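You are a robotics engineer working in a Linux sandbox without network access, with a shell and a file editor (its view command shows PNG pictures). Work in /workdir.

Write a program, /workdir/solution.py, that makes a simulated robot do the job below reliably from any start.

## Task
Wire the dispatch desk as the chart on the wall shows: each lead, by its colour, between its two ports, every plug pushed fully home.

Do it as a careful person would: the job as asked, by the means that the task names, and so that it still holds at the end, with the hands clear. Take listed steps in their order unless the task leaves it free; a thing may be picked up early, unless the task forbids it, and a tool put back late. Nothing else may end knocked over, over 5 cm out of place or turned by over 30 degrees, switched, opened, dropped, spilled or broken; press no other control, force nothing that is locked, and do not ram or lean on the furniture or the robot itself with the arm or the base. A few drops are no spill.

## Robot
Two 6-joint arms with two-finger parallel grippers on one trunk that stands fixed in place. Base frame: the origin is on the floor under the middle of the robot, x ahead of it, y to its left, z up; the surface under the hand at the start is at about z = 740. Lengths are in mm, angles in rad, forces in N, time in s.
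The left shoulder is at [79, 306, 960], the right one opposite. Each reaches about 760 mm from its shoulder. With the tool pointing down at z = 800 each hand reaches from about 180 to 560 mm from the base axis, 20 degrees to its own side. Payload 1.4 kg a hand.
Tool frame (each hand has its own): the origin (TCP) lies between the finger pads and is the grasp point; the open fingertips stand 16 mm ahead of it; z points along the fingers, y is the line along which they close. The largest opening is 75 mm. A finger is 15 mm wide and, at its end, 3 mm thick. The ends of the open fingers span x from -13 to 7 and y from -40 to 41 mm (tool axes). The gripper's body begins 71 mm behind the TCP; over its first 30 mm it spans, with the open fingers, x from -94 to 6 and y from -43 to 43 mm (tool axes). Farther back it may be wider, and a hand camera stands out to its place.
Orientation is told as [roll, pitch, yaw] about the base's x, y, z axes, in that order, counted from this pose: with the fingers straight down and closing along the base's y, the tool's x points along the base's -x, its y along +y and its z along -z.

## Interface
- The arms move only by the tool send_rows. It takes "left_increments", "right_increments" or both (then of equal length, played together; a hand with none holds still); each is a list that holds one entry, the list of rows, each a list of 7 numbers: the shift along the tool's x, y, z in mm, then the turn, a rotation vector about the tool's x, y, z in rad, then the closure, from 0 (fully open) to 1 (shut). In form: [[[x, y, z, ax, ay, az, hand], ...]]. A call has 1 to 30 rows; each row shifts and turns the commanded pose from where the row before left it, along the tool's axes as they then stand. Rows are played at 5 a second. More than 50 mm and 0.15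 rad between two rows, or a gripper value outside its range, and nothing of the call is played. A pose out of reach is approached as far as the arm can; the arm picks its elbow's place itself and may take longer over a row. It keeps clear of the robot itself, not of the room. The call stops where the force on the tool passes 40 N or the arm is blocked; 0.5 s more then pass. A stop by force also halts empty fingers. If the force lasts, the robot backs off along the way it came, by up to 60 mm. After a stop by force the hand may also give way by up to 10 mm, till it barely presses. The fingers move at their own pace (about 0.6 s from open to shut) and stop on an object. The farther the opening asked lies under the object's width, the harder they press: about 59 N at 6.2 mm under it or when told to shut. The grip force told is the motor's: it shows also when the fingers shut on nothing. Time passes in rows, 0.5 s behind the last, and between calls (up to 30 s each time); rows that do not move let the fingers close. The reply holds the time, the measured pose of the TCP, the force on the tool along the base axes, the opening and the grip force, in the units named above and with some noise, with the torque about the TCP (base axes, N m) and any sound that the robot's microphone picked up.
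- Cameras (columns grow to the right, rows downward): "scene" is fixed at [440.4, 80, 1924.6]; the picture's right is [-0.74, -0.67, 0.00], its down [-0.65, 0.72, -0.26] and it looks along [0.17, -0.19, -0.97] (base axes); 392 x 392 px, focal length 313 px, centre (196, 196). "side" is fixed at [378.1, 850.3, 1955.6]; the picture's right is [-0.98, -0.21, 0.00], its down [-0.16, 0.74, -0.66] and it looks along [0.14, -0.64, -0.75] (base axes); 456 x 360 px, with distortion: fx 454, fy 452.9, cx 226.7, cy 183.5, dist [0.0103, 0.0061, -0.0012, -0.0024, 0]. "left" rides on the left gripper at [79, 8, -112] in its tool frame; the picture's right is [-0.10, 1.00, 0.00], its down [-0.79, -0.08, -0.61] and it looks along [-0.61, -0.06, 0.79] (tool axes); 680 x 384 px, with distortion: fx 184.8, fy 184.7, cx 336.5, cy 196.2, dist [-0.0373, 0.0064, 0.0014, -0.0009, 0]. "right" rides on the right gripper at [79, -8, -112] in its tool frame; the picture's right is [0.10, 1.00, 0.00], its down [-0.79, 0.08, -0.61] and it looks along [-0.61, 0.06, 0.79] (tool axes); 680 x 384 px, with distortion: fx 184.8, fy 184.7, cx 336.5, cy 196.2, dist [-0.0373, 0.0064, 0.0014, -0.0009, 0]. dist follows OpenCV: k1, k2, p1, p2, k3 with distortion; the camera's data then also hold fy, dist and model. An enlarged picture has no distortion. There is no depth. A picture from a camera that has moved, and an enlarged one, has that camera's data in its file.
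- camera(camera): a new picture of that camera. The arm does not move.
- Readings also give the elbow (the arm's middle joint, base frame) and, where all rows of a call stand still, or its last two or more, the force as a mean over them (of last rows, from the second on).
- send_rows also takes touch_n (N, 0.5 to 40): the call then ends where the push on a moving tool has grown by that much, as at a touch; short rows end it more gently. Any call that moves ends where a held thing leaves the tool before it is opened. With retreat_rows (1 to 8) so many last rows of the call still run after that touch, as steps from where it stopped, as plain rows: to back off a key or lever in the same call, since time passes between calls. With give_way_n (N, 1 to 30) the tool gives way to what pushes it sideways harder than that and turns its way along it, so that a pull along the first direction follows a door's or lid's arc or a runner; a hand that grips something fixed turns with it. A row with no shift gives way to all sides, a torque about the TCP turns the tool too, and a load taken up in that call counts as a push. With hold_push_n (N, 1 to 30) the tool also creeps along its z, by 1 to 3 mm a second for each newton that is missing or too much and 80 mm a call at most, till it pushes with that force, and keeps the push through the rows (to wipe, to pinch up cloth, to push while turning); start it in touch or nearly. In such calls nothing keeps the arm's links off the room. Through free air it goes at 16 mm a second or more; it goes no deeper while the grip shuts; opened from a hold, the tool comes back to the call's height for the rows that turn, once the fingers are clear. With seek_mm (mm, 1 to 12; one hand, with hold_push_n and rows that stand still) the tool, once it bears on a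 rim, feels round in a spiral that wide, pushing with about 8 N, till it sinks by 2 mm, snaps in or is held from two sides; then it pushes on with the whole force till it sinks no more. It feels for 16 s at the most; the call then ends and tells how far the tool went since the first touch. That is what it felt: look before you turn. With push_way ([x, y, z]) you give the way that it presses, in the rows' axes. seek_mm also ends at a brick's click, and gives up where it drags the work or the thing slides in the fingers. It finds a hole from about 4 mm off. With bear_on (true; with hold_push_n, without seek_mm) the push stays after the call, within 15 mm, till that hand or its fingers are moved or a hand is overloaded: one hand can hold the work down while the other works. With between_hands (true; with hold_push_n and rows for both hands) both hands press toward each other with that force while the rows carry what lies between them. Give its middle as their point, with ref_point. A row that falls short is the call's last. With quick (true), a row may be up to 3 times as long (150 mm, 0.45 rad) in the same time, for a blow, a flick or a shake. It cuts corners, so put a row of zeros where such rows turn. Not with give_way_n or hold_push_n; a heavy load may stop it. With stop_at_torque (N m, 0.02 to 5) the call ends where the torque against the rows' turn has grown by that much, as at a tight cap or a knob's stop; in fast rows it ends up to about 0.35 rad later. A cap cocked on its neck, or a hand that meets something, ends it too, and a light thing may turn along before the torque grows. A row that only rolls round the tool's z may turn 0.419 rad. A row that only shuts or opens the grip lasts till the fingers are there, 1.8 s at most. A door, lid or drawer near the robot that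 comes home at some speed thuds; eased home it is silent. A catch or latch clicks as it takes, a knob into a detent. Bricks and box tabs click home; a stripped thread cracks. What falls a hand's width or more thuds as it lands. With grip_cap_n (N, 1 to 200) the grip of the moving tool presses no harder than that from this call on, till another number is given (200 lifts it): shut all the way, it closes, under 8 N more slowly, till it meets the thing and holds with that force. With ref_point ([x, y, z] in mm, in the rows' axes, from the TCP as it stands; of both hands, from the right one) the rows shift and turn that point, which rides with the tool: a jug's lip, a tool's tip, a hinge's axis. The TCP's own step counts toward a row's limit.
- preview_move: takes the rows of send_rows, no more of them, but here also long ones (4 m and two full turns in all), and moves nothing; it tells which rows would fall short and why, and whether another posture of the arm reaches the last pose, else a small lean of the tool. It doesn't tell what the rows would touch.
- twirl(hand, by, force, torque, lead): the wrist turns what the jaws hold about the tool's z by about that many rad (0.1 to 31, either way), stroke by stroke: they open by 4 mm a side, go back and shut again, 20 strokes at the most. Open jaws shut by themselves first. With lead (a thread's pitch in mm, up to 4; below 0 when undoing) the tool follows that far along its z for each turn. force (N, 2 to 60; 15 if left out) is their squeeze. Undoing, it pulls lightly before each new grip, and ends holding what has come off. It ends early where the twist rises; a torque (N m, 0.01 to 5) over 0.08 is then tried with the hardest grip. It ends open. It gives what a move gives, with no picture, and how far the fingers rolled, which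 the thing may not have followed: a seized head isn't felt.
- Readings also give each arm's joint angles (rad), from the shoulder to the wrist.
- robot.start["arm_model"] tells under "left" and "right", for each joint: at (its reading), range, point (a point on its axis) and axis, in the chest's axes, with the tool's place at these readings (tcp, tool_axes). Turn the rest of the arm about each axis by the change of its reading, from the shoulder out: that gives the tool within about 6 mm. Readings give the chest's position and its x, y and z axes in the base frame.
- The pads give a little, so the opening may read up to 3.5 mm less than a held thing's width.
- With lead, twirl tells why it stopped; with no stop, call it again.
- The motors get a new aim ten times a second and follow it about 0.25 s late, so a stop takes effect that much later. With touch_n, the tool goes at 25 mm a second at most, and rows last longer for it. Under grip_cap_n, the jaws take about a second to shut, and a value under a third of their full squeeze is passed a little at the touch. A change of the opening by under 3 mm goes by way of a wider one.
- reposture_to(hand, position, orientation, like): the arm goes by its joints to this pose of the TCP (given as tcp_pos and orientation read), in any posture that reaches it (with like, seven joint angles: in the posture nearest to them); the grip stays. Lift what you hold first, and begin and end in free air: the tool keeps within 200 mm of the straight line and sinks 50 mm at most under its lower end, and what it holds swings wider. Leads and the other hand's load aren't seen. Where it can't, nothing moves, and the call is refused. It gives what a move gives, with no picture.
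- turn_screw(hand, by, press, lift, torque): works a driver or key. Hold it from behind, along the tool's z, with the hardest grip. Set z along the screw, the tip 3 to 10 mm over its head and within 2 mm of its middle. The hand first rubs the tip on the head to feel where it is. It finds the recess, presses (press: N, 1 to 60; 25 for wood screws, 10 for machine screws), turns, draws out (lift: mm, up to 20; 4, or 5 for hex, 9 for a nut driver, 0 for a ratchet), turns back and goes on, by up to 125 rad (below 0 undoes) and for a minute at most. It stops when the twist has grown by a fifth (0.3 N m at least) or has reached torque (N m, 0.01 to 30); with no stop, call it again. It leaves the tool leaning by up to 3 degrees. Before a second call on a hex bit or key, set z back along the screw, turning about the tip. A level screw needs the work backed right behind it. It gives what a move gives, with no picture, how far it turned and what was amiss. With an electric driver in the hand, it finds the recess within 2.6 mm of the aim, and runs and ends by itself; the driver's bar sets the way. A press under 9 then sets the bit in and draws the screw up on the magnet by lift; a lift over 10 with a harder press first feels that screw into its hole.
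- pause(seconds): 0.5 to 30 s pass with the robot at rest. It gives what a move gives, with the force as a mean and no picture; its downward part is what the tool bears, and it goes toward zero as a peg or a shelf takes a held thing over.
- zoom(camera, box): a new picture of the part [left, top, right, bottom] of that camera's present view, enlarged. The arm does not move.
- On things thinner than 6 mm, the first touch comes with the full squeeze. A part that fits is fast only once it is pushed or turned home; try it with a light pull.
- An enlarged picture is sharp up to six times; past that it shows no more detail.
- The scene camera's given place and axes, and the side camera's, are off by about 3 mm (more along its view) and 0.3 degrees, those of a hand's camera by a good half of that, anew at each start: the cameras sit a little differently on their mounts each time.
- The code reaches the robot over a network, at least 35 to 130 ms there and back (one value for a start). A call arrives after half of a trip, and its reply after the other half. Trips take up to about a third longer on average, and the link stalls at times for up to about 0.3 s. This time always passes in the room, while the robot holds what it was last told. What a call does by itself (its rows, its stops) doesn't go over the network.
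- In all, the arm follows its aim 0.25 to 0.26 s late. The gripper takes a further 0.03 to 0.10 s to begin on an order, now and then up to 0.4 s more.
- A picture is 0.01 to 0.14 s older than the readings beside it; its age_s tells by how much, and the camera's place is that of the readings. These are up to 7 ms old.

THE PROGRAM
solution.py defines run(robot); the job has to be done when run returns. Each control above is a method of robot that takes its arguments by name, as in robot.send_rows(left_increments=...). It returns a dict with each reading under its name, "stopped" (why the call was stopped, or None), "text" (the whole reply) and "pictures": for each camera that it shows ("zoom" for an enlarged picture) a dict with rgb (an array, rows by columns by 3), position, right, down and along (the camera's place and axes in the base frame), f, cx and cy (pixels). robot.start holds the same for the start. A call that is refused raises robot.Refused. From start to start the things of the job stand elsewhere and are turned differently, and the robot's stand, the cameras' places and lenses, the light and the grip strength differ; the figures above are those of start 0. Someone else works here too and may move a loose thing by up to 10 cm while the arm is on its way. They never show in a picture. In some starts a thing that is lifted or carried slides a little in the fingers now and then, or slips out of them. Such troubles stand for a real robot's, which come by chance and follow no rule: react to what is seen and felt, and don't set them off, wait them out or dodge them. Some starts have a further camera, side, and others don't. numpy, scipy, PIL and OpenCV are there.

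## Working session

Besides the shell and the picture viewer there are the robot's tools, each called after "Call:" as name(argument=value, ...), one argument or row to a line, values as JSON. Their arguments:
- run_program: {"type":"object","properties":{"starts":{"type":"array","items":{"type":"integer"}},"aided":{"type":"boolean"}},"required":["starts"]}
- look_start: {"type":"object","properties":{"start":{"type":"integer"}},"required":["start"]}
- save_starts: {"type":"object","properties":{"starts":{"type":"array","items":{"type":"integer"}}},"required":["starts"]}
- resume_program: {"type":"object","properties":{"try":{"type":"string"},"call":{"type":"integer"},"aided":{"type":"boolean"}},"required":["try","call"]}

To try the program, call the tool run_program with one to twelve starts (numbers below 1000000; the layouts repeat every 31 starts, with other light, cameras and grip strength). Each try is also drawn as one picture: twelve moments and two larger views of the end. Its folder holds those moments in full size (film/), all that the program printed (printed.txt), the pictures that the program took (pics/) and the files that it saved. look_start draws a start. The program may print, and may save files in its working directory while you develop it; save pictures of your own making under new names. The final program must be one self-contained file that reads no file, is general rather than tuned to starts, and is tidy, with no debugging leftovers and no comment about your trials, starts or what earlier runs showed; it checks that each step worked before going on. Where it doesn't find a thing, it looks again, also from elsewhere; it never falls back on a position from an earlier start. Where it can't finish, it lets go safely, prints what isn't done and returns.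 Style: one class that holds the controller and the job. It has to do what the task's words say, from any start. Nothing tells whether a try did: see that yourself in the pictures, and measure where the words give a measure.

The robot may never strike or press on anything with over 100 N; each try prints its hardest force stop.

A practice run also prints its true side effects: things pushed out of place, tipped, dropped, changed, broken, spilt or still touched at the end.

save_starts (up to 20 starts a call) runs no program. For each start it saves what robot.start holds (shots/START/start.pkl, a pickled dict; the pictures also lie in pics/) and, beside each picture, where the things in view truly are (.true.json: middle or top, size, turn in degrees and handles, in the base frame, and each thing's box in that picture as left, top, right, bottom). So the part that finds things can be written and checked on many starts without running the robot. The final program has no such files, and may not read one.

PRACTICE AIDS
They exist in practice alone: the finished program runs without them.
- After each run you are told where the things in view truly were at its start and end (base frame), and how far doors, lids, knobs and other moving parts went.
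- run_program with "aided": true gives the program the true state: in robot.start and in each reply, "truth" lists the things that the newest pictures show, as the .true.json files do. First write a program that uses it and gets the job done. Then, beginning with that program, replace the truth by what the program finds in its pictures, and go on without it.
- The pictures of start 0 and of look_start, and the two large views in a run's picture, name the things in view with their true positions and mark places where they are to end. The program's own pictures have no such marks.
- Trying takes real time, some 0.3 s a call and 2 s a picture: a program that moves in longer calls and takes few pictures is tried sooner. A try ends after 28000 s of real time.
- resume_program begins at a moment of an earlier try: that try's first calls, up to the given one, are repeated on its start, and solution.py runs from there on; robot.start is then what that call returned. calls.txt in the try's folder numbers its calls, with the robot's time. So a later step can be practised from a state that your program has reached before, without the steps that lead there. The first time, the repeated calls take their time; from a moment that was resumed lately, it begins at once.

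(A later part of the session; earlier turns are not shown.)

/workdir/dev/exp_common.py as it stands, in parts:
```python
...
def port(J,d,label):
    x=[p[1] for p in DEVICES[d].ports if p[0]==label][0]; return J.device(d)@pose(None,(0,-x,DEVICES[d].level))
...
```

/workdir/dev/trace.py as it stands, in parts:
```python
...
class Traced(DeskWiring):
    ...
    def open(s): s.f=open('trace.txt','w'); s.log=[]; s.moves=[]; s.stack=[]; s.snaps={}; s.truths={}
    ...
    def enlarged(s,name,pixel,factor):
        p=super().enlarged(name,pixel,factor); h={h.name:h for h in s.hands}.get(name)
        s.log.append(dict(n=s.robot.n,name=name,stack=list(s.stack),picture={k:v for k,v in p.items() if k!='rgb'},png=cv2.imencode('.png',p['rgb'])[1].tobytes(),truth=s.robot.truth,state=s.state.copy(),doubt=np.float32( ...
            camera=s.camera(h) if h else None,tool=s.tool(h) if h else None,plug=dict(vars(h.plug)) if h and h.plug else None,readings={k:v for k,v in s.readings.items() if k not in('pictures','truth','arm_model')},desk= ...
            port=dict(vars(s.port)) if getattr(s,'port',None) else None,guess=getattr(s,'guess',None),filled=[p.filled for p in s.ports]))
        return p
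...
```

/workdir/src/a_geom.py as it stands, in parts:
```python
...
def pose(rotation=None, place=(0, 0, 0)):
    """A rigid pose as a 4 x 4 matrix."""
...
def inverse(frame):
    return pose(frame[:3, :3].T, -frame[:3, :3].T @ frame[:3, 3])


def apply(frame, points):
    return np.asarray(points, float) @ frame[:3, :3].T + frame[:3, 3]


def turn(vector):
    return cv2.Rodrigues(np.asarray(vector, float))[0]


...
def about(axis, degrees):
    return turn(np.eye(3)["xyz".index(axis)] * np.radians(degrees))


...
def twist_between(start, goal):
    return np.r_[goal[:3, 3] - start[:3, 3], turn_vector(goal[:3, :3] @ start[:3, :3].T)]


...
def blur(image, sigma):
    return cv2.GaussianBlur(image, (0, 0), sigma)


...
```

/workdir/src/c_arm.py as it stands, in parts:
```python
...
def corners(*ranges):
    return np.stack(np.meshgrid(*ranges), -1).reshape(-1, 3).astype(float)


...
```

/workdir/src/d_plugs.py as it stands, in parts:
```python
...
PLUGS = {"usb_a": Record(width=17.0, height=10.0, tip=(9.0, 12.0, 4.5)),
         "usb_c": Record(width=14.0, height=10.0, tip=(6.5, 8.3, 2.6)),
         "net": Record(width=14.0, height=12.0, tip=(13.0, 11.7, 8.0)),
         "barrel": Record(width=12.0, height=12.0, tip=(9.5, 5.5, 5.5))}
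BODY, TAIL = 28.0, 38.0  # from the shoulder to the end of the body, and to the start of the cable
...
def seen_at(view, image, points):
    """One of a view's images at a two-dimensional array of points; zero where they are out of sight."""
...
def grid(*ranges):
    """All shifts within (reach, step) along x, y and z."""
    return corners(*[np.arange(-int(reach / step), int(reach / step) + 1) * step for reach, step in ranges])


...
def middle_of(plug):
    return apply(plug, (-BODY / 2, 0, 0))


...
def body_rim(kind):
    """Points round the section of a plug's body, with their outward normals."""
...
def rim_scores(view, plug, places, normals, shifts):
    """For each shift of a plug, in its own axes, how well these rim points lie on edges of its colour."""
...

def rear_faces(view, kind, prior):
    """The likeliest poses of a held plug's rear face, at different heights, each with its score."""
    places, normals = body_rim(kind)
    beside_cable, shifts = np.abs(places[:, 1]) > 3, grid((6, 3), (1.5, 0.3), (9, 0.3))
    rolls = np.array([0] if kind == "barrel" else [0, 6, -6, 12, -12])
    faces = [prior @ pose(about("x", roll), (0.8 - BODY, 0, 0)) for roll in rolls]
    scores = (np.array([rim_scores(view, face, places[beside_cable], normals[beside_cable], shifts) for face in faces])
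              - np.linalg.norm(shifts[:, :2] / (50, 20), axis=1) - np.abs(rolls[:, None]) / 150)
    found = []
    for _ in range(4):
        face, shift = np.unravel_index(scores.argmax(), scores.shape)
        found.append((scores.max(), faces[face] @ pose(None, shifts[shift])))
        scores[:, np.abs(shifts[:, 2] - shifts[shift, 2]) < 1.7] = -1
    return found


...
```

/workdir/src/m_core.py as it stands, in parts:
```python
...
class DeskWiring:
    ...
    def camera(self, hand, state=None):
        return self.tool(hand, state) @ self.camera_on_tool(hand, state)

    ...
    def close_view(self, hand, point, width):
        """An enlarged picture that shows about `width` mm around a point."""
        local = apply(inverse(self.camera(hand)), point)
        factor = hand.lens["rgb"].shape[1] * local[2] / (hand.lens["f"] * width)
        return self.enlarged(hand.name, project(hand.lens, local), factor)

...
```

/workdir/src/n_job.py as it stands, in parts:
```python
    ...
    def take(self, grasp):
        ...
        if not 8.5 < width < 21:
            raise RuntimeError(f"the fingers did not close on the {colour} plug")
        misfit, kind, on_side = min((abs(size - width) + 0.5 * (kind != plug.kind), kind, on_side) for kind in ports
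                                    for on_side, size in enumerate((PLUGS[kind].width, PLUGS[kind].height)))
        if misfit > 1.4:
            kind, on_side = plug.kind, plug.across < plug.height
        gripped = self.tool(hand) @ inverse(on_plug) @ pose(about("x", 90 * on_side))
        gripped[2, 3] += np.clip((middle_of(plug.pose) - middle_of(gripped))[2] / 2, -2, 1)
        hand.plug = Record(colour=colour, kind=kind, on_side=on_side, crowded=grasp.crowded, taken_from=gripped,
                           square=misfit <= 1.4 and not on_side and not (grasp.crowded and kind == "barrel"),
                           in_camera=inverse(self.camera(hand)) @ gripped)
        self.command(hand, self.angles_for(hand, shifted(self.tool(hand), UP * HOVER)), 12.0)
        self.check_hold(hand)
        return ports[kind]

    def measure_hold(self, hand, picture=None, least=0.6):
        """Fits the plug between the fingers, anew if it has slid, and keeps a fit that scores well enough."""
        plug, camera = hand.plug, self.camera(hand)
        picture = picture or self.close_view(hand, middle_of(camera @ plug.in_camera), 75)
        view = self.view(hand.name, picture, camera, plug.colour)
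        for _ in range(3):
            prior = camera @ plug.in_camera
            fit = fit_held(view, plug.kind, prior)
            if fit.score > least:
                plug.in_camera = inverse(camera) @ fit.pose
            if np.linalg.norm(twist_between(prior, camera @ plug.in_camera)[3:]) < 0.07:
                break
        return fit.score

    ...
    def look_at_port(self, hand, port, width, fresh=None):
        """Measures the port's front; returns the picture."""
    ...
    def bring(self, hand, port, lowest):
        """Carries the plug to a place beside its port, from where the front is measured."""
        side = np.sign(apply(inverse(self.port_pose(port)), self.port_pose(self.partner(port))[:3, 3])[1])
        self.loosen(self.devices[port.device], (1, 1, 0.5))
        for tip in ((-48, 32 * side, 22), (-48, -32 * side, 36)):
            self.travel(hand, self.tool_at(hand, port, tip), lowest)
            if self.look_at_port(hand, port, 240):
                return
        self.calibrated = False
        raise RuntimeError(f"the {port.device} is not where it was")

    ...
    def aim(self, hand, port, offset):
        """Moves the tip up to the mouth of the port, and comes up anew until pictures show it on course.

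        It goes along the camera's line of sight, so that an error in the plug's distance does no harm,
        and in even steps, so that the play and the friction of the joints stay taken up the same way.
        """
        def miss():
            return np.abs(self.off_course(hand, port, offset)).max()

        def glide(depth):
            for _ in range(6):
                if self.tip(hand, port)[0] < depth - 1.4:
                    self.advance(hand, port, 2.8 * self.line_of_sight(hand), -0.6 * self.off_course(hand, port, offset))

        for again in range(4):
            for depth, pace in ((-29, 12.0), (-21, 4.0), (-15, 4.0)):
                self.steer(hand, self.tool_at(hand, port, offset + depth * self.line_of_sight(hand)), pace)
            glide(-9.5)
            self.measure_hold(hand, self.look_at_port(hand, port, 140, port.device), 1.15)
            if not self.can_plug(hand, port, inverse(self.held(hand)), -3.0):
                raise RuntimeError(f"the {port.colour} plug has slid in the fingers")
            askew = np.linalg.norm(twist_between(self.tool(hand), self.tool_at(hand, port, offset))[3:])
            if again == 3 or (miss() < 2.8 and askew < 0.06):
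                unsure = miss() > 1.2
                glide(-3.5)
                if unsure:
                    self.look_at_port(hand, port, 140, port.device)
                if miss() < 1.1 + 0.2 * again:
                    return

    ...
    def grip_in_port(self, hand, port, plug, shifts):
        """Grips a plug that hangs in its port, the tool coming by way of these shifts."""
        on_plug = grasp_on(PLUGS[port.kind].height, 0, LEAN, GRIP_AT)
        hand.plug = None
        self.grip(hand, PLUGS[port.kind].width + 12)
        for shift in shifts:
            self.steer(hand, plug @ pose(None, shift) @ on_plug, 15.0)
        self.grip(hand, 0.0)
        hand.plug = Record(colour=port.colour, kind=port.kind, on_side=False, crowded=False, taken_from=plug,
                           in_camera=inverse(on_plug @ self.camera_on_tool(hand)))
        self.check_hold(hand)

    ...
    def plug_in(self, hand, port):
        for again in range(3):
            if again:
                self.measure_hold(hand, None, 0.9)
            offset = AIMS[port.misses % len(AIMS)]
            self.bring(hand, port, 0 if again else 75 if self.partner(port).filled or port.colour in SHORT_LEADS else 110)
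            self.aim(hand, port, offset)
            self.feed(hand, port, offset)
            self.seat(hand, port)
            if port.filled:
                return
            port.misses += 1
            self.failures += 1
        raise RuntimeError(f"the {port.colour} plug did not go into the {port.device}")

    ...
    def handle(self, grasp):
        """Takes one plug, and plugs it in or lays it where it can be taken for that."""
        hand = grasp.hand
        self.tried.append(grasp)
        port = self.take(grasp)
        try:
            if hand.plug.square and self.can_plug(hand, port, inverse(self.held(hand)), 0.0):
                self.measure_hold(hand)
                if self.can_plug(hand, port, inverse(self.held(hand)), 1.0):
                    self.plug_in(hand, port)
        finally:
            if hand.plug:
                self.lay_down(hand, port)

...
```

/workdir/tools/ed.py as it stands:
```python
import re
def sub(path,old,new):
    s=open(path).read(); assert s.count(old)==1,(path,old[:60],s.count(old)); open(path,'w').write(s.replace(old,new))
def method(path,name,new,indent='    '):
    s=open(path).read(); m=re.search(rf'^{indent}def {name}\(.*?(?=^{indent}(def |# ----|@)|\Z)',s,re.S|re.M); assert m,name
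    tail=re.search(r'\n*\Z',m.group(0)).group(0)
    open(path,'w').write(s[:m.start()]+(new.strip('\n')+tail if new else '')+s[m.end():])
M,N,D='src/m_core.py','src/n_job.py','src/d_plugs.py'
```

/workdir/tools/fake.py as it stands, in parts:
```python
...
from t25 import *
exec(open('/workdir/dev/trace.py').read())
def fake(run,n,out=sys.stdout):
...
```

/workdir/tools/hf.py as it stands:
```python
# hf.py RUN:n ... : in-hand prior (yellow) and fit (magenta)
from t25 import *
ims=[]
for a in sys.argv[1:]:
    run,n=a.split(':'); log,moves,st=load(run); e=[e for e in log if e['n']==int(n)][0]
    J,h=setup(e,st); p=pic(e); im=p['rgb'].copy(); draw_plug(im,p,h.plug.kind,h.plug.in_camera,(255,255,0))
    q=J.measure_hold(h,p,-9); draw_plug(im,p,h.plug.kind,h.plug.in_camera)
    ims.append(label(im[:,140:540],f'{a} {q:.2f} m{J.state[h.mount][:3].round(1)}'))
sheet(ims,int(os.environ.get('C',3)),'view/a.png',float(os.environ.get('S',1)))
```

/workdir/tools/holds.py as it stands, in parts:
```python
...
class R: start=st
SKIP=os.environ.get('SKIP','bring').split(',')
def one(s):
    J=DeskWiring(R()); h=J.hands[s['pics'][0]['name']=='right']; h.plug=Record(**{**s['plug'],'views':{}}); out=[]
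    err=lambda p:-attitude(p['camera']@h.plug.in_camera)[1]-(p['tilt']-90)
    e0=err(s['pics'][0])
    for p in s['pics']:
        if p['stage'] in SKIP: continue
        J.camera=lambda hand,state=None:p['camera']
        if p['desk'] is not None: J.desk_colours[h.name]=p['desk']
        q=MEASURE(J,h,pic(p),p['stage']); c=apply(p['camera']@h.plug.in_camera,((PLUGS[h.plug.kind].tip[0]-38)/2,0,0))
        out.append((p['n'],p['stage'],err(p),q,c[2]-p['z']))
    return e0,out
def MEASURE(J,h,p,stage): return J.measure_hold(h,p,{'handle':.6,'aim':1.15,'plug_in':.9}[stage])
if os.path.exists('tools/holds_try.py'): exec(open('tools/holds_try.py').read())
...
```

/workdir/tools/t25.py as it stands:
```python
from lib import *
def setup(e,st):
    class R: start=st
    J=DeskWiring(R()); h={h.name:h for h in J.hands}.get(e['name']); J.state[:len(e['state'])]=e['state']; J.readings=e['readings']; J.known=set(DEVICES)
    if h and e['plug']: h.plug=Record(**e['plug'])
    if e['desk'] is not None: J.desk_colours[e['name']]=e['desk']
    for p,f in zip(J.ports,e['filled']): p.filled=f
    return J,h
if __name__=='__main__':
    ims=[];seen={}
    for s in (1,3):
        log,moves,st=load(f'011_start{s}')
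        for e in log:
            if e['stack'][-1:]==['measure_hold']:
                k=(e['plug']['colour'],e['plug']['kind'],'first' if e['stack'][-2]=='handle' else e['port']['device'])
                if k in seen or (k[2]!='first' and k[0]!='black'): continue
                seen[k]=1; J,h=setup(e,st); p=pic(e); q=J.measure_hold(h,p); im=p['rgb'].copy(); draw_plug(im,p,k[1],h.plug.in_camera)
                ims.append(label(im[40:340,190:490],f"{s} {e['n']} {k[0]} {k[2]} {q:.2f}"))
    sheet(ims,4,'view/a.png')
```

View /workdir/view/a.png

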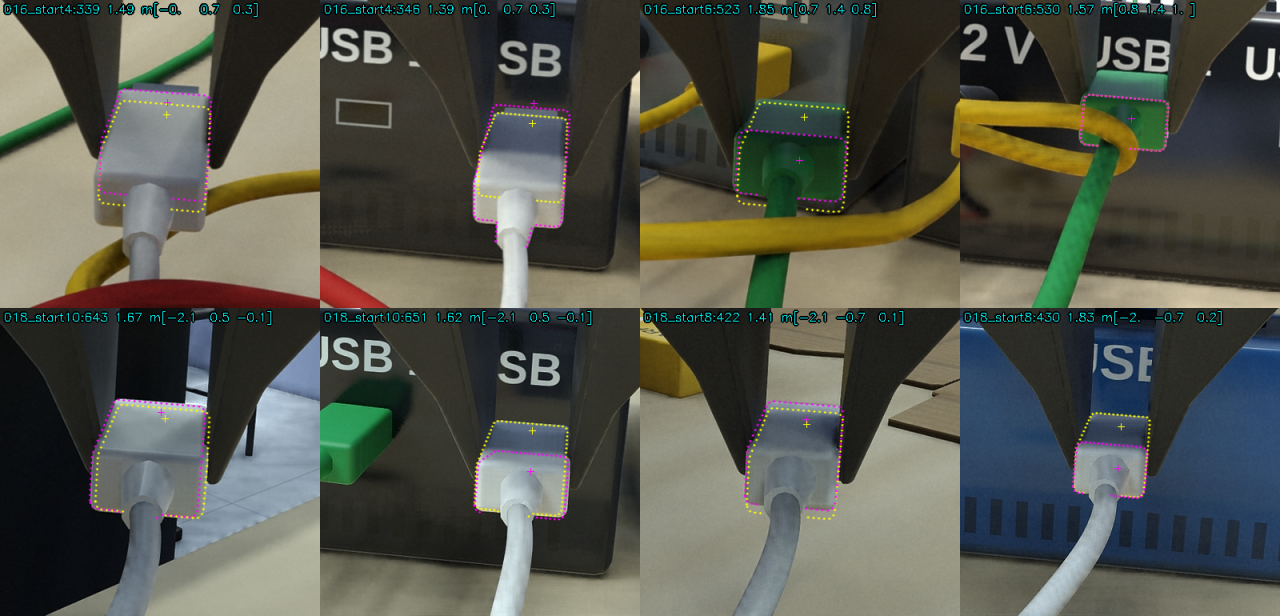

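```bash
cd /workdir && cat > /tmp/e2.py <<'E'
exec(open('tools/ed.py').read())
method(D,'rear_faces','''
def rear_scores(view, kind, face, shifts):
    places, normals = body_rim(kind)
    beside_cable = np.abs(places[:, 1]) > 3
    return rim_scores(view, face, places[beside_cable], normals[beside_cable], shifts)


def rear_faces(view, kind, prior):
    """The likeliest poses of a held plug's rear face, at different heights, each with its score."""
    shifts, rolls = grid((6, 3), (1.5, 0.3), (9, 0.3)), np.array([0] if kind == "barrel" else [0, 6, -6, 12, -12])
    faces = [prior @ pose(about("x", roll), (0.8 - BODY, 0, 0)) for roll in rolls]
    scores = (np.array([rear_scores(view, kind, face, shifts) for face in faces])
              - np.linalg.norm(shifts[:, :2] / (50, 20), axis=1) - np.abs(rolls[:, None]) / 150)
    found = []
    for _ in range(4):
        face, shift = np.unravel_index(scores.argmax(), scores.shape)
        found.append((scores.max(), faces[face] @ pose(None, shifts[shift])))
        scores[:, np.abs(shifts[:, 2] - shifts[shift, 2]) < 1.7] = -1
    return found
''','')
method(D,'fit_held','''
def fit_held(view, earlier, kind, prior):
    """Finds a plug between the fingers: its place by its rear face, its pitch by its front edge.

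    The top mirrors what lies ahead, so its edge is also sought in earlier views of the same hold.
    """
    def front_scores(each):
        return (rim_scores(each, ahead, places[top], normals[top], shifts)
                - 0.3 * seen_at(each, each.like, apply(ahead, beyond)).mean(1))

    (places, normals), size, length = body_rim(kind), PLUGS[kind], BODY - 1.6
    view.shades = np.log(blur(view.balanced, view.picture["f"] / 1000) + 0.05)
    top = (normals[:, 2] > 0.7) & (np.abs(places[:, 1]) < size.width / 2 - 1.8)
    shifts, faces, fits = grid((0, 1), (0.6, 0.3), (13, 0.15)), rear_faces(view, kind, prior), []
    beyond = corners(0, range(-3, 4), np.arange(1, 6) + size.height / 2) + shifts[:, None]
    view.rear_score = faces[0][0]
    for rear, face in faces:
        eye, ahead = apply(inverse(face), view.camera[:3, 3]), face @ pose(None, (length, 0, 0))
        top_shown = shifts[:, 2] - length * (eye[2] - size.height / 2) / eye[0]
        alike = [each for each in earlier
                 if rear_scores(each, kind, face, grid((0, 1), (0.3, 0.3), (0.3, 0.3))).max() > 0.8 * each.rear_score]
        front = np.mean([front_scores(each) for each in [view] + alike], axis=0)
        front = np.where(top_shown < 2.2, np.minimum(front, 0.3), front) - (top_shown < -1)
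        slid = (inverse(prior) @ face)[2, 3] + shifts[:, 2] / 3
        scores = front + rear - np.linalg.norm(shifts / (1, 10, 45), axis=1) - np.abs(slid) / 25
        _, left, up = shifts[scores.argmax()] / length
        fits.append(Record(pose=face @ pose(turn((0, -up, left))) @ pose(None, (BODY - 0.8, 0, 0)), score=scores.max()))
    return max(fits, key=lambda fit: fit.score)
''','')
method(N,'measure_hold','''
    def measure_hold(self, hand, where, least, picture=None):
        """Fits the plug between the fingers, anew if it has slid, and keeps a fit that scores well enough."""
        plug = hand.plug
        picture = picture or self.close_view(hand, middle_of(self.camera(hand) @ plug.in_camera), 75)
        view = plug.views[where] = self.view(hand.name, picture, pose(), plug.colour)
        for _ in range(3):
            prior = plug.in_camera
            fit = fit_held(view, [other for other in plug.views.values() if other is not view], plug.kind, prior)
            if fit.score > least:
                plug.in_camera = fit.pose
            if np.linalg.norm(twist_between(prior, plug.in_camera)[3:]) < 0.07:
                break
        return fit.score
''')
sub(N,'self.measure_hold(hand, self.look_at_port(hand, port, 140, port.device), 1.15)','self.measure_hold(hand, "before the port", 1.1, self.look_at_port(hand, port, 140, port.device))')
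sub(N,'''            if self.look_at_port(hand, port, 240):
                return
''','''            picture = self.look_at_port(hand, port, 240)
            if picture:
                self.measure_hold(hand, "beside the port", 1.1, picture)
                return
''')
sub(N,'self.measure_hold(hand, None, 0.9)','self.measure_hold(hand, "drawn back", 0.9)')
sub(N,'self.measure_hold(hand)\n','self.measure_hold(hand, "lifted", 0.6)\n')
sub(N,'crowded=grasp.crowded, taken_from=gripped,','crowded=grasp.crowded, taken_from=gripped, views={},')
sub(N,'crowded=False, taken_from=plug,','crowded=False, taken_from=plug, views={},')
sub('tools/holds.py',"J.measure_hold(h,p,{'handle':.6,'aim':1.15,'plug_in':.9}[stage])","J.measure_hold(h,stage,{'handle':.6,'aim':1.1,'bring':1.1,'plug_in':.9}[stage],p)")
sub('tools/holds.py',"'SKIP','bring'","'SKIP','none'")
sub('tools/holds.py',"        if p['stage'] in SKIP: continue\n","        if p['stage'] in SKIP: continue\n        if p['stage']=='handle' and out: p['stage']='plug_in'\n")
sub('tools/hf.py',"q=J.measure_hold(h,p,-9)","h.plug.views={}; q=J.measure_hold(h,'x',-9,p)")
sub('dev/trace.py',"plug=dict(vars(h.plug)) if","plug={**vars(h.plug),'views':{}} if")
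E
python /tmp/e2.py; time OMP_NUM_THREADS=1 python tools/holds.py
```

```text
64 339 white computer -12 : h-11(1.5) b-12(1.2) a-12(1.2)
65 581 white computer 1 : h1(1.8) b1(1.8) a4(1.8) a8(1.8)
66 523 green computer 4 : h1(1.4) b0(1.1) a-1(1.4) a-0(1.4) p-4(1.7) b-1(1.4) a-1(1.4) a-1(1.5) a-1(1.5) p-3(1.7) b-1(1.5) a-1(1.4) a-1(1.5) a-1(1.5)
67 293 green printer -1 : h-1(2.1) b-5(2.1) a-2(2.1) a-2(2.1) a-1(2.1)
810 370 green computer -13 : h-0(2.2) b-0(1.9) a-0(1.8) a-0(1.8)
811 362 red printer 5 : h1(1.6) b0(1.5) a0(1.6)
811 580 white computer -11 : h0(1.7)
green 48 mean -0.7 median abs 0.8 >3: 0 >6: 0
red 29 mean -0.4 median abs 0.3 >3: 0 >6: 0
black 37 mean 0.5 median abs 0.4 >3: 0 >6: 0
yellow 33 mean -0.3 median abs 0.4 >3: 0 >6: 0
white 46 mean -0.2 median abs 0.9 >3: 3 >6: 2
real	1m45.329s
user	3m18.597s
sys	0m0.968s
```

```bash
cd /workdir && ls && wc -l src/*.py
```

```text
__pycache__
build.sh
cache
dev
holds.pkl
old
pics
runs
shots
solution.py
src
start0
tools
view
   130 src/a_geom.py
   209 src/b_faces.py
   113 src/c_arm.py
   372 src/d_plugs.py
   370 src/m_core.py
   788 src/n_job.py
  1982 total
```

```bash
cd /workdir && cat src/m_core.py
```

```text
# ------------------------------------------------------------------------ the controller and the job

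CHART = {"green": (("printer", "USB"), ("computer", "USB 1")),
         "red": (("printer", "24 V"), ("power", "24 V")),
         "black": (("power", "12 V"), ("computer", "12 V")),
         "yellow": (("power", "NET"), ("computer", "NET")),
         "white": (("computer", "USB 2"), ("scale", "USB"))}
SHORT_LEADS = ("yellow", "white")
LEAN = 40.0  # degrees by which the fingers lean ahead, to stay clear of a front while plugging
GRIP_AT = 19.0  # mm behind its shoulder at which a plug is gripped for that
HOVER = 45.0  # mm above a grasp from where the hand takes a last look
HIGH_GRIP = 3.5  # mm above the desk at which the fingertips stay where cables lie beside a plug
PAD_GIVE = 1.1  # mm by which the opening reads less than a held plug's width
AIMS = np.array([(0, 0, 0.4), (0, 0, 1.0), (0, 0, -1.3), (0, 1.3, 0.6), (0, -1.3, 0.6)])  # off a port's middle
FLEX = 0.3  # mm by which the readings run ahead of the plug for each newton of push

ARM_DOUBT = np.radians([2.5] * 6 + [0.8] * 6 + [0.05, 0.1, 0.15, 0.3, 0.3, 0.3])
ARM_SAG = np.radians([0, 0.2, 0.25, 0.35, 0.2, 0])
MOUNT_DOUBT = spread(1.7, 0.27)
SLACK_DOUBT = spread(1.4, 0.4)
SCENE_DOUBT = np.array([7.0, 7.0])
DEVICE_DOUBT = np.array([60.0, 60.0, 15.0])


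class DeskWiring:
    """The controller and the job.

    One Kalman filter holds what the cameras tell: each arm's joint errors, each camera's seat
    on its mount, the slack left over at the present pose, and where the devices stand.
    A step that does not work out raises RuntimeError, and the job goes on from a new look.
    """

    def __init__(self, robot):
        self.robot = robot
        self.readings = robot.start
        self.heard = set()
        self.state, self.doubt = np.zeros(0), np.zeros((0, 0))
        self.hands = [self.add_hand(name) for name in HANDS]
        self.devices = {name: self.add_unknowns(np.zeros(3), DEVICE_DOUBT) for name in DEVICES}
        self.scene = self.add_unknowns(np.zeros(2), SCENE_DOUBT)
        self.first_doubt = self.doubt.copy()
        self.known, self.calibrated, self.registered = set(), False, False
        self.ports = [Record(colour=colour, device=device, label=label, across=across, kind=kind,
                             filled=False, inspected=False, plug_seen=None, rolls=0, misses=0)
                      for colour, ends in CHART.items() for device, wanted in ends
                      for label, across, kind in DEVICES[device].ports if label == wanted]
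        self.desk = None
        self.desk_colours = {}
        self.setbacks = dict.fromkeys(CHART, 0)
        self.failures = 0
        self.tried = []
        self.in_doubt = []

    # ---- the filter

    def add_unknowns(self, values, deviations):
        part = np.arange(len(values)) + len(self.state)
        self.state = np.r_[self.state, values]
        self.doubt = np.pad(self.doubt, (0, len(values)))
        self.doubt[part, part] = np.square(deviations)
        return part

    def add_hand(self, name):
        start = self.robot.start
        hand = Record(name=name, side=1 if name == "left" else -1, lens=start["pictures"][name],
                      arm=build_arm(start["arm_model"][name], np.array(start["chest position"])),
                      errors=self.add_unknowns(np.r_[np.zeros(12), ARM_SAG], ARM_DOUBT),
                      mount=self.add_unknowns(np.zeros(6), MOUNT_DOUBT),
                      slack=self.add_unknowns(np.zeros(6), SLACK_DOUBT),
                      opening=75.0, plug=None, parked=False, fingers_seen=False)
        hand.aim = self.read_tool(hand)
        hand.camera = inverse(hand.aim) @ camera_pose(hand.lens)
        return hand

    def read_tool(self, hand):
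        rotation = Rotation.from_euler("xyz", self.readings[f"{hand.name}_orientation"]).as_matrix()
        return pose(rotation @ TOOL_DOWN, self.readings[f"{hand.name}_tcp_pos"])

    def read_angles(self, hand):
        return joint_angles(hand.arm, self.read_tool(hand))

    def tool(self, hand, state=None):
        """Where the tool truly is."""
        state = self.state if state is None else state
        angles = self.read_angles(hand)
        angles = angles + joint_errors(hand.arm, angles, state[hand.errors])
        return nudged(arm_chain(hand.arm, angles)[0], state[hand.slack])

    def angles_for(self, hand, tool):
        """The joint readings at which the tool truly has this pose."""
        true = joint_angles(hand.arm, nudged(tool, -self.state[hand.slack]))
        angles = true
        for _ in range(3):
            angles = true - joint_errors(hand.arm, angles, self.state[hand.errors])
        return angles

    def camera_on_tool(self, hand, state=None):
        return nudged(hand.camera, (self.state if state is None else state)[hand.mount])

    def camera(self, hand, state=None):
        return self.tool(hand, state) @ self.camera_on_tool(hand, state)

    def device(self, name, state=None):
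        return flat(*(self.state if state is None else state)[self.devices[name]])

    def revised(self, parts, residual):
        """The filter's state and doubt after a measurement whose residual depends on some parts."""
        used = np.concatenate(parts)
        root = np.linalg.cholesky(self.doubt[np.ix_(used, used)])
        gain = np.linalg.solve(root, self.doubt[used]).T
        count = len(residual(self.state))
        step, information = solve(lambda x: np.r_[residual(self.state + gain @ x), x],
                                  np.zeros(len(used)), np.full(len(used), 1e-3), 3)
        step, information = solve(lambda x: np.r_[residual(self.state + gain @ x), x],
                                  step, np.full(len(used), 1e-3), 3, count)
        shrink = np.eye(len(used)) - np.linalg.inv(information)
        return self.state + gain @ step, self.doubt - gain @ shrink @ gain.T, step @ step

    def loosen(self, part, deviations):
        self.doubt[part, part] += np.square(deviations)

    def age_slack(self, hand, moved):
        """The slack known at one pose tells less the farther the hand has gone."""
        keep = np.exp(-(np.linalg.norm(moved / spread(150, 40)) + 0.05))
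        self.state[hand.slack] *= keep
        self.doubt[hand.slack] *= keep
        self.doubt[:, hand.slack] *= keep
        self.loosen(hand.slack, SLACK_DOUBT * np.sqrt(1 - keep ** 2))

    # ---- sounds and pictures

    def listen(self, reply):
        self.heard.update(re.findall(r"\b(snap|pop)\b", reply["text"]))
        return reply

    def enlarged(self, name, pixel, factor):
        size = np.array(self.robot.start["pictures"][name]["rgb"].shape[1::-1])
        half = size / np.clip(factor, 1.2, 6.0) / 2
        middle = np.clip(pixel, half, size - half)
        box = [int(round(edge)) for edge in (*(middle - half), *(middle + half))]
        return self.listen(self.robot.zoom(camera=name, box=box))["pictures"]["zoom"]

    def close_view(self, hand, point, width):
        """An enlarged picture that shows about `width` mm around a point."""
        local = apply(inverse(self.camera(hand)), point)
        factor = hand.lens["rgb"].shape[1] * local[2] / (hand.lens["f"] * width)
        return self.enlarged(hand.name, project(hand.lens, local), factor)

    def view(self, name, picture, camera, colour):
        """A picture prepared for finding one colour, with the desk as the measure of its light."""
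        desk = desk_colour(picture["rgb"])
        if desk is not None:
            self.desk_colours[name] = desk
        return prepared(picture, camera, colour, self.desk_colours.get(name, DESK_COLOUR * 200))

    def absorb(self, hand, picture, name, marks):
        """Updates the filter from a front's marks, unless it cannot explain them."""
        def residual(state):
            seen = apply(inverse(self.camera(hand, state)) @ self.device(name, state), marks.places)
            return ((project(picture, seen) - marks.pixels) / marks.doubt[:, None]).ravel()

        state, doubt, surprise = self.revised([hand.errors, hand.mount, hand.slack,
                                               self.devices[name]], residual)
        if surprise > 60 or np.median(np.abs(residual(state))) > 1.6:
            return False
        self.state, self.doubt = state, doubt
        return True

    def discover(self, hand, picture, names):
        """Looks for fronts anywhere in a picture and measures each in a closer one; returns those found."""
        camera, found = self.camera(hand), set()
        planes = [inverse(camera) @ flat(camera[0, 3] + distance, camera[1, 3], yaw)
                  for distance in np.geomspace(135, 440, 23) for yaw in range(-25, 26, 5)]
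        guesses = find_fronts(picture, sorted(names), planes, (260, 60))
        for name in sorted(guesses, key=lambda name: (name not in self.known, -len(DEVICES[name].ports))):
            score, guess = guesses[name]
            if score < 0.42:
                continue
            closer = self.close_view(hand, apply(self.camera(hand) @ guess, (0, 0, DEVICES[name].level)), 230)
            marks = front_marks(closer, name, front_marks(picture, name, guess).pose)
            if marks.distinct >= 2 + sum(2 - port.filled for port in self.ports if port.device == name):
                if name not in self.known:
                    seen = self.camera(hand) @ marks.pose
                    self.state[self.devices[name]] = *seen[:2, 3], heading(seen)
                if self.absorb(hand, closer, name, marks):
                    found.add(name)
        self.known |= found
        return found

    def track(self, hand, picture, fresh=None):
        """Updates the filter from the known fronts in a picture; returns those that it showed.

        The front named as `fresh` has just been measured, so that a single distinct mark will do.
        """
        shown = []
        for name in sorted(self.known, key=lambda name: np.linalg.norm(
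                self.device(name)[:3, 3] - self.tool(hand)[:3, 3])):
            guess = inverse(self.camera(hand)) @ self.device(name)
            places = apply(guess, on_front(*front_drawing(name, 1)[1][:, :2].T))
            if (inverse(guess)[0, 3] > -30 or pixel_size(picture, guess).max() > 2.0
                    or (in_picture(picture, project(picture, places)) & (places[:, 2] > 40)).sum() < 3):
                continue
            marks = front_marks(picture, name, guess)
            if marks.distinct < 4:
                guess = find_fronts(picture, [name], [guess], (25, 25))[name][1]
                marks = max(marks, front_marks(picture, name, guess), key=lambda found: found.distinct)
            needed = 1 if name == fresh and len(marks.places) > 5 else 3
            if marks.distinct >= needed and self.absorb(hand, picture, name, marks):
                shown.append(name)
        return shown

    def look_at_fingers(self, hand):
        """Finds how the camera sits on the hand, from where it sees the fingertips."""
        def residual(state):
            return (project(picture, apply(inverse(self.camera_on_tool(hand, state)), tips))
                    - project(picture, apply(inverse(hand.camera), tips + shifts))).ravel() / 2.5

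        picture = self.close_view(hand, apply(self.tool(hand), (0, 0, 10)), 110)
        view = self.view(hand.name, picture, hand.camera, "black")
        tips = corners(4, np.array([-1, 1]) * (self.readings[f"{hand.name}_opening"] / 2 + 1.7), FINGERTIP[0, 2])
        scores, shifts = zip(*(find_fingertip(view, tip) for tip in tips))
        if min(scores) > 0.4 and np.ptp(shifts, axis=0).max() < 1.1:
            self.state, self.doubt, _ = self.revised([hand.mount], residual)
            hand.fingers_seen = True

    # ---- motion

    def play(self, hand, postures):
        """Sends a hand through commanded postures; returns whether all were played."""
        hand.parked = False
        for first in range(0, len(postures), 30):
            rows = []
            for angles in postures[first:first + 30]:
                step = inverse(hand.aim) @ arm_chain(hand.arm, angles)[0]
                shift, spin = step[:3, 3].round(1), turn_vector(step[:3, :3]).round(3)
                rows.append([*map(float, shift), *map(float, spin), float(1 - hand.opening / 75)])
                hand.aim = hand.aim @ pose(turn(spin), shift)
            before = self.read_tool(hand)
            self.readings = self.listen(self.robot.send_rows(**{f"{hand.name}_increments": [rows]}))
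            self.age_slack(hand, twist_between(before, self.read_tool(hand)))
            if self.readings["stopped"] or "out of reach" in self.readings["text"]:
                hand.aim = self.read_tool(hand)
                return False
        return True

    def ramp_to(self, hand, start, goal, pace):
        """Postures from one to another, the tool going `pace` mm a row at most."""
        twist = twist_between(arm_chain(hand.arm, start)[0], arm_chain(hand.arm, goal)[0])
        count = int(max(np.linalg.norm(twist[:3]) / pace,
                        np.linalg.norm(twist[3:]) / min(0.13, pace / 150))) + 1
        return list(np.linspace(start, goal, count + 1)[1:])

    def command(self, hand, angles, pace=8.0):
        return self.play(hand, self.ramp_to(hand, joint_angles(hand.arm, hand.aim), angles, pace) + [angles])

    def tension(self, hand):
        return joint_angles(hand.arm, hand.aim) - self.read_angles(hand)

    def ease(self, hand, angles, pace):
        """A short move that has to go through, with the plug staying in the fingers."""
        played = self.command(hand, angles, pace)
        self.check_hold(hand)
        if not played:
            raise RuntimeError(f"the {hand.name} arm was stopped")

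    def steer(self, hand, goal, pace=8.0):
        """A short step to a true pose, keeping the tension that carries the joints' friction."""
        self.ease(hand, self.angles_for(hand, goal) + self.tension(hand), pace)

    def grip(self, hand, opening):
        """Sets the fingers and returns the opening that they came to."""
        hand.opening = opening
        self.play(hand, [joint_angles(hand.arm, hand.aim)] * 4)
        return self.readings[f"{hand.name}_opening"]

    def port_pose(self, port):
        """The pose of a plug that is home in this port."""
        return self.device(port.device) @ pose(None, (0, -port.across, DEVICES[port.device].level))

    def obstacles(self):
        """The devices and the plugs in them, as boxes."""
        boxes = []
        for name in sorted(self.known):
            depth, width, height = DEVICES[name].size
            boxes.append((self.device(name), (0, -width / 2, 0), (depth, width / 2, height)))
        return boxes + [(self.port_pose(port), (-TAIL - 2, -9, -6), (0, 9, 6))
                        for port in self.ports if port.filled]

    def room(self, hand, tool):
        """How far (rad) the arm is from its limits with the tool at this pose; 100 mm count as 1."""
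        room = joint_room(hand.arm, joint_angles(hand.arm, tool))
        if room < -0.14:
            return room
        angles = self.angles_for(hand, tool)
        return min(joint_room(hand.arm, angles),
                   clearance(apply(arm_chain(hand.arm, angles)[0], hand_shape(16)), [BEAM]) / 100)

    def path(self, hand, stops):
        """Postures along straight lines between true poses, the wrist turning as its joints allow."""
        low, high = hand.arm.limits.T + [[0.02], [-0.02]]
        low[2] = 0.3
        ends = [np.clip(self.angles_for(hand, stop), low, high) for stop in stops]
        postures = []
        for first, last in zip(ends, ends[1:]):
            start, goal = (arm_chain(hand.arm, angles)[0][:3, 3] for angles in (first, last))
            count = int(max(np.linalg.norm(goal - start) / 24, np.abs(last - first).max() / 0.1)) + 1
            for part in np.arange(1, count + 1) / count:
                rotation = arm_chain(hand.arm, first + (last - first) * part)[0][:3, :3]
                postures.append(np.clip(joint_angles(hand.arm, pose(rotation, start + (goal - start) * part)),
                                        low, high))
        return postures

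    def free_space(self, hand, postures):
        """The hand's least distance from any obstacle over some postures."""
        def swept(all_angles):
            return np.vstack([apply(arm_chain(hand.arm, angles)[0], shape) for angles in all_angles])

        shape = hand_shape(round(max(hand.opening, 16)))
        if hand.plug:
            shape = np.vstack([shape, apply(self.held(hand), corners((13, -TAIL), (-8, 8), -6))])
        true = [angles + joint_errors(hand.arm, angles, self.state[hand.errors]) for angles in postures]
        return min(clearance(swept(true), self.obstacles()), 3 * clearance(swept(postures), [BEAM]))

    def travel(self, hand, goal, lowest=80.0):
        """Takes the tool to a true pose, `lowest` mm over the desk or as much higher as it must."""
        start = self.tool(hand)
        needed = min(15.0, self.free_space(hand, [self.read_angles(hand), self.angles_for(hand, goal)]) - 3)
        routes = []
        for height in DESK + lowest + np.array([0, 35, 80, 135, 190]):
            over = [shifted(end, UP * max(0, height - end[2, 3])) for end in (start, goal)]
            route = self.path(hand, [start, *over, goal])
            routes.append((self.free_space(hand, route), route))
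            if routes[-1][0] >= needed:
                break
        postures = [joint_angles(hand.arm, hand.aim)]
        for angles in max(routes, key=lambda each: round(each[0]))[1]:
            if np.abs(angles - postures[-1]).max() > 0.004:
                postures += self.ramp_to(hand, postures[-1], angles, 30.0 if hand.plug else 45.0)
        self.follow(hand, postures[1:] + postures[-1:])

    def follow(self, hand, postures):
        """Plays postures and checks that the arm came along; stepwise where a cable may have been caught."""
        wary = hand.plug and hand.plug.crowded
        for part in np.array_split(postures, len(postures) if wary else 1):
            played = self.play(hand, part)
            miss = twist_between(hand.aim, self.read_tool(hand))
            if not played or np.linalg.norm(miss[:3]) > (16 if wary else 25):
                self.command(hand, self.read_angles(hand), 20.0)
                self.check_hold(hand)
                raise RuntimeError(f"the {hand.name} arm did not get where it was sent")
            self.check_hold(hand)
        hand.aim = nudged(hand.aim, 0.25 * miss)

    def park(self):
        """Takes both hands out of the view from above."""
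        for hand in self.hands:
            if not hand.parked:
                self.travel(hand, leaning((235, 470 * hand.side, 1000), 40 * hand.side, 0))
                hand.parked = True

    def held(self, hand):
        """The held plug's pose in the tool's frame."""
        return self.camera_on_tool(hand) @ hand.plug.in_camera

    def check_hold(self, hand):
        if hand.plug and self.readings[f"{hand.name}_opening"] < 7.0:
            colour, hand.plug = hand.plug.colour, None
            raise RuntimeError(f"the {colour} plug slipped out of the fingers")
```

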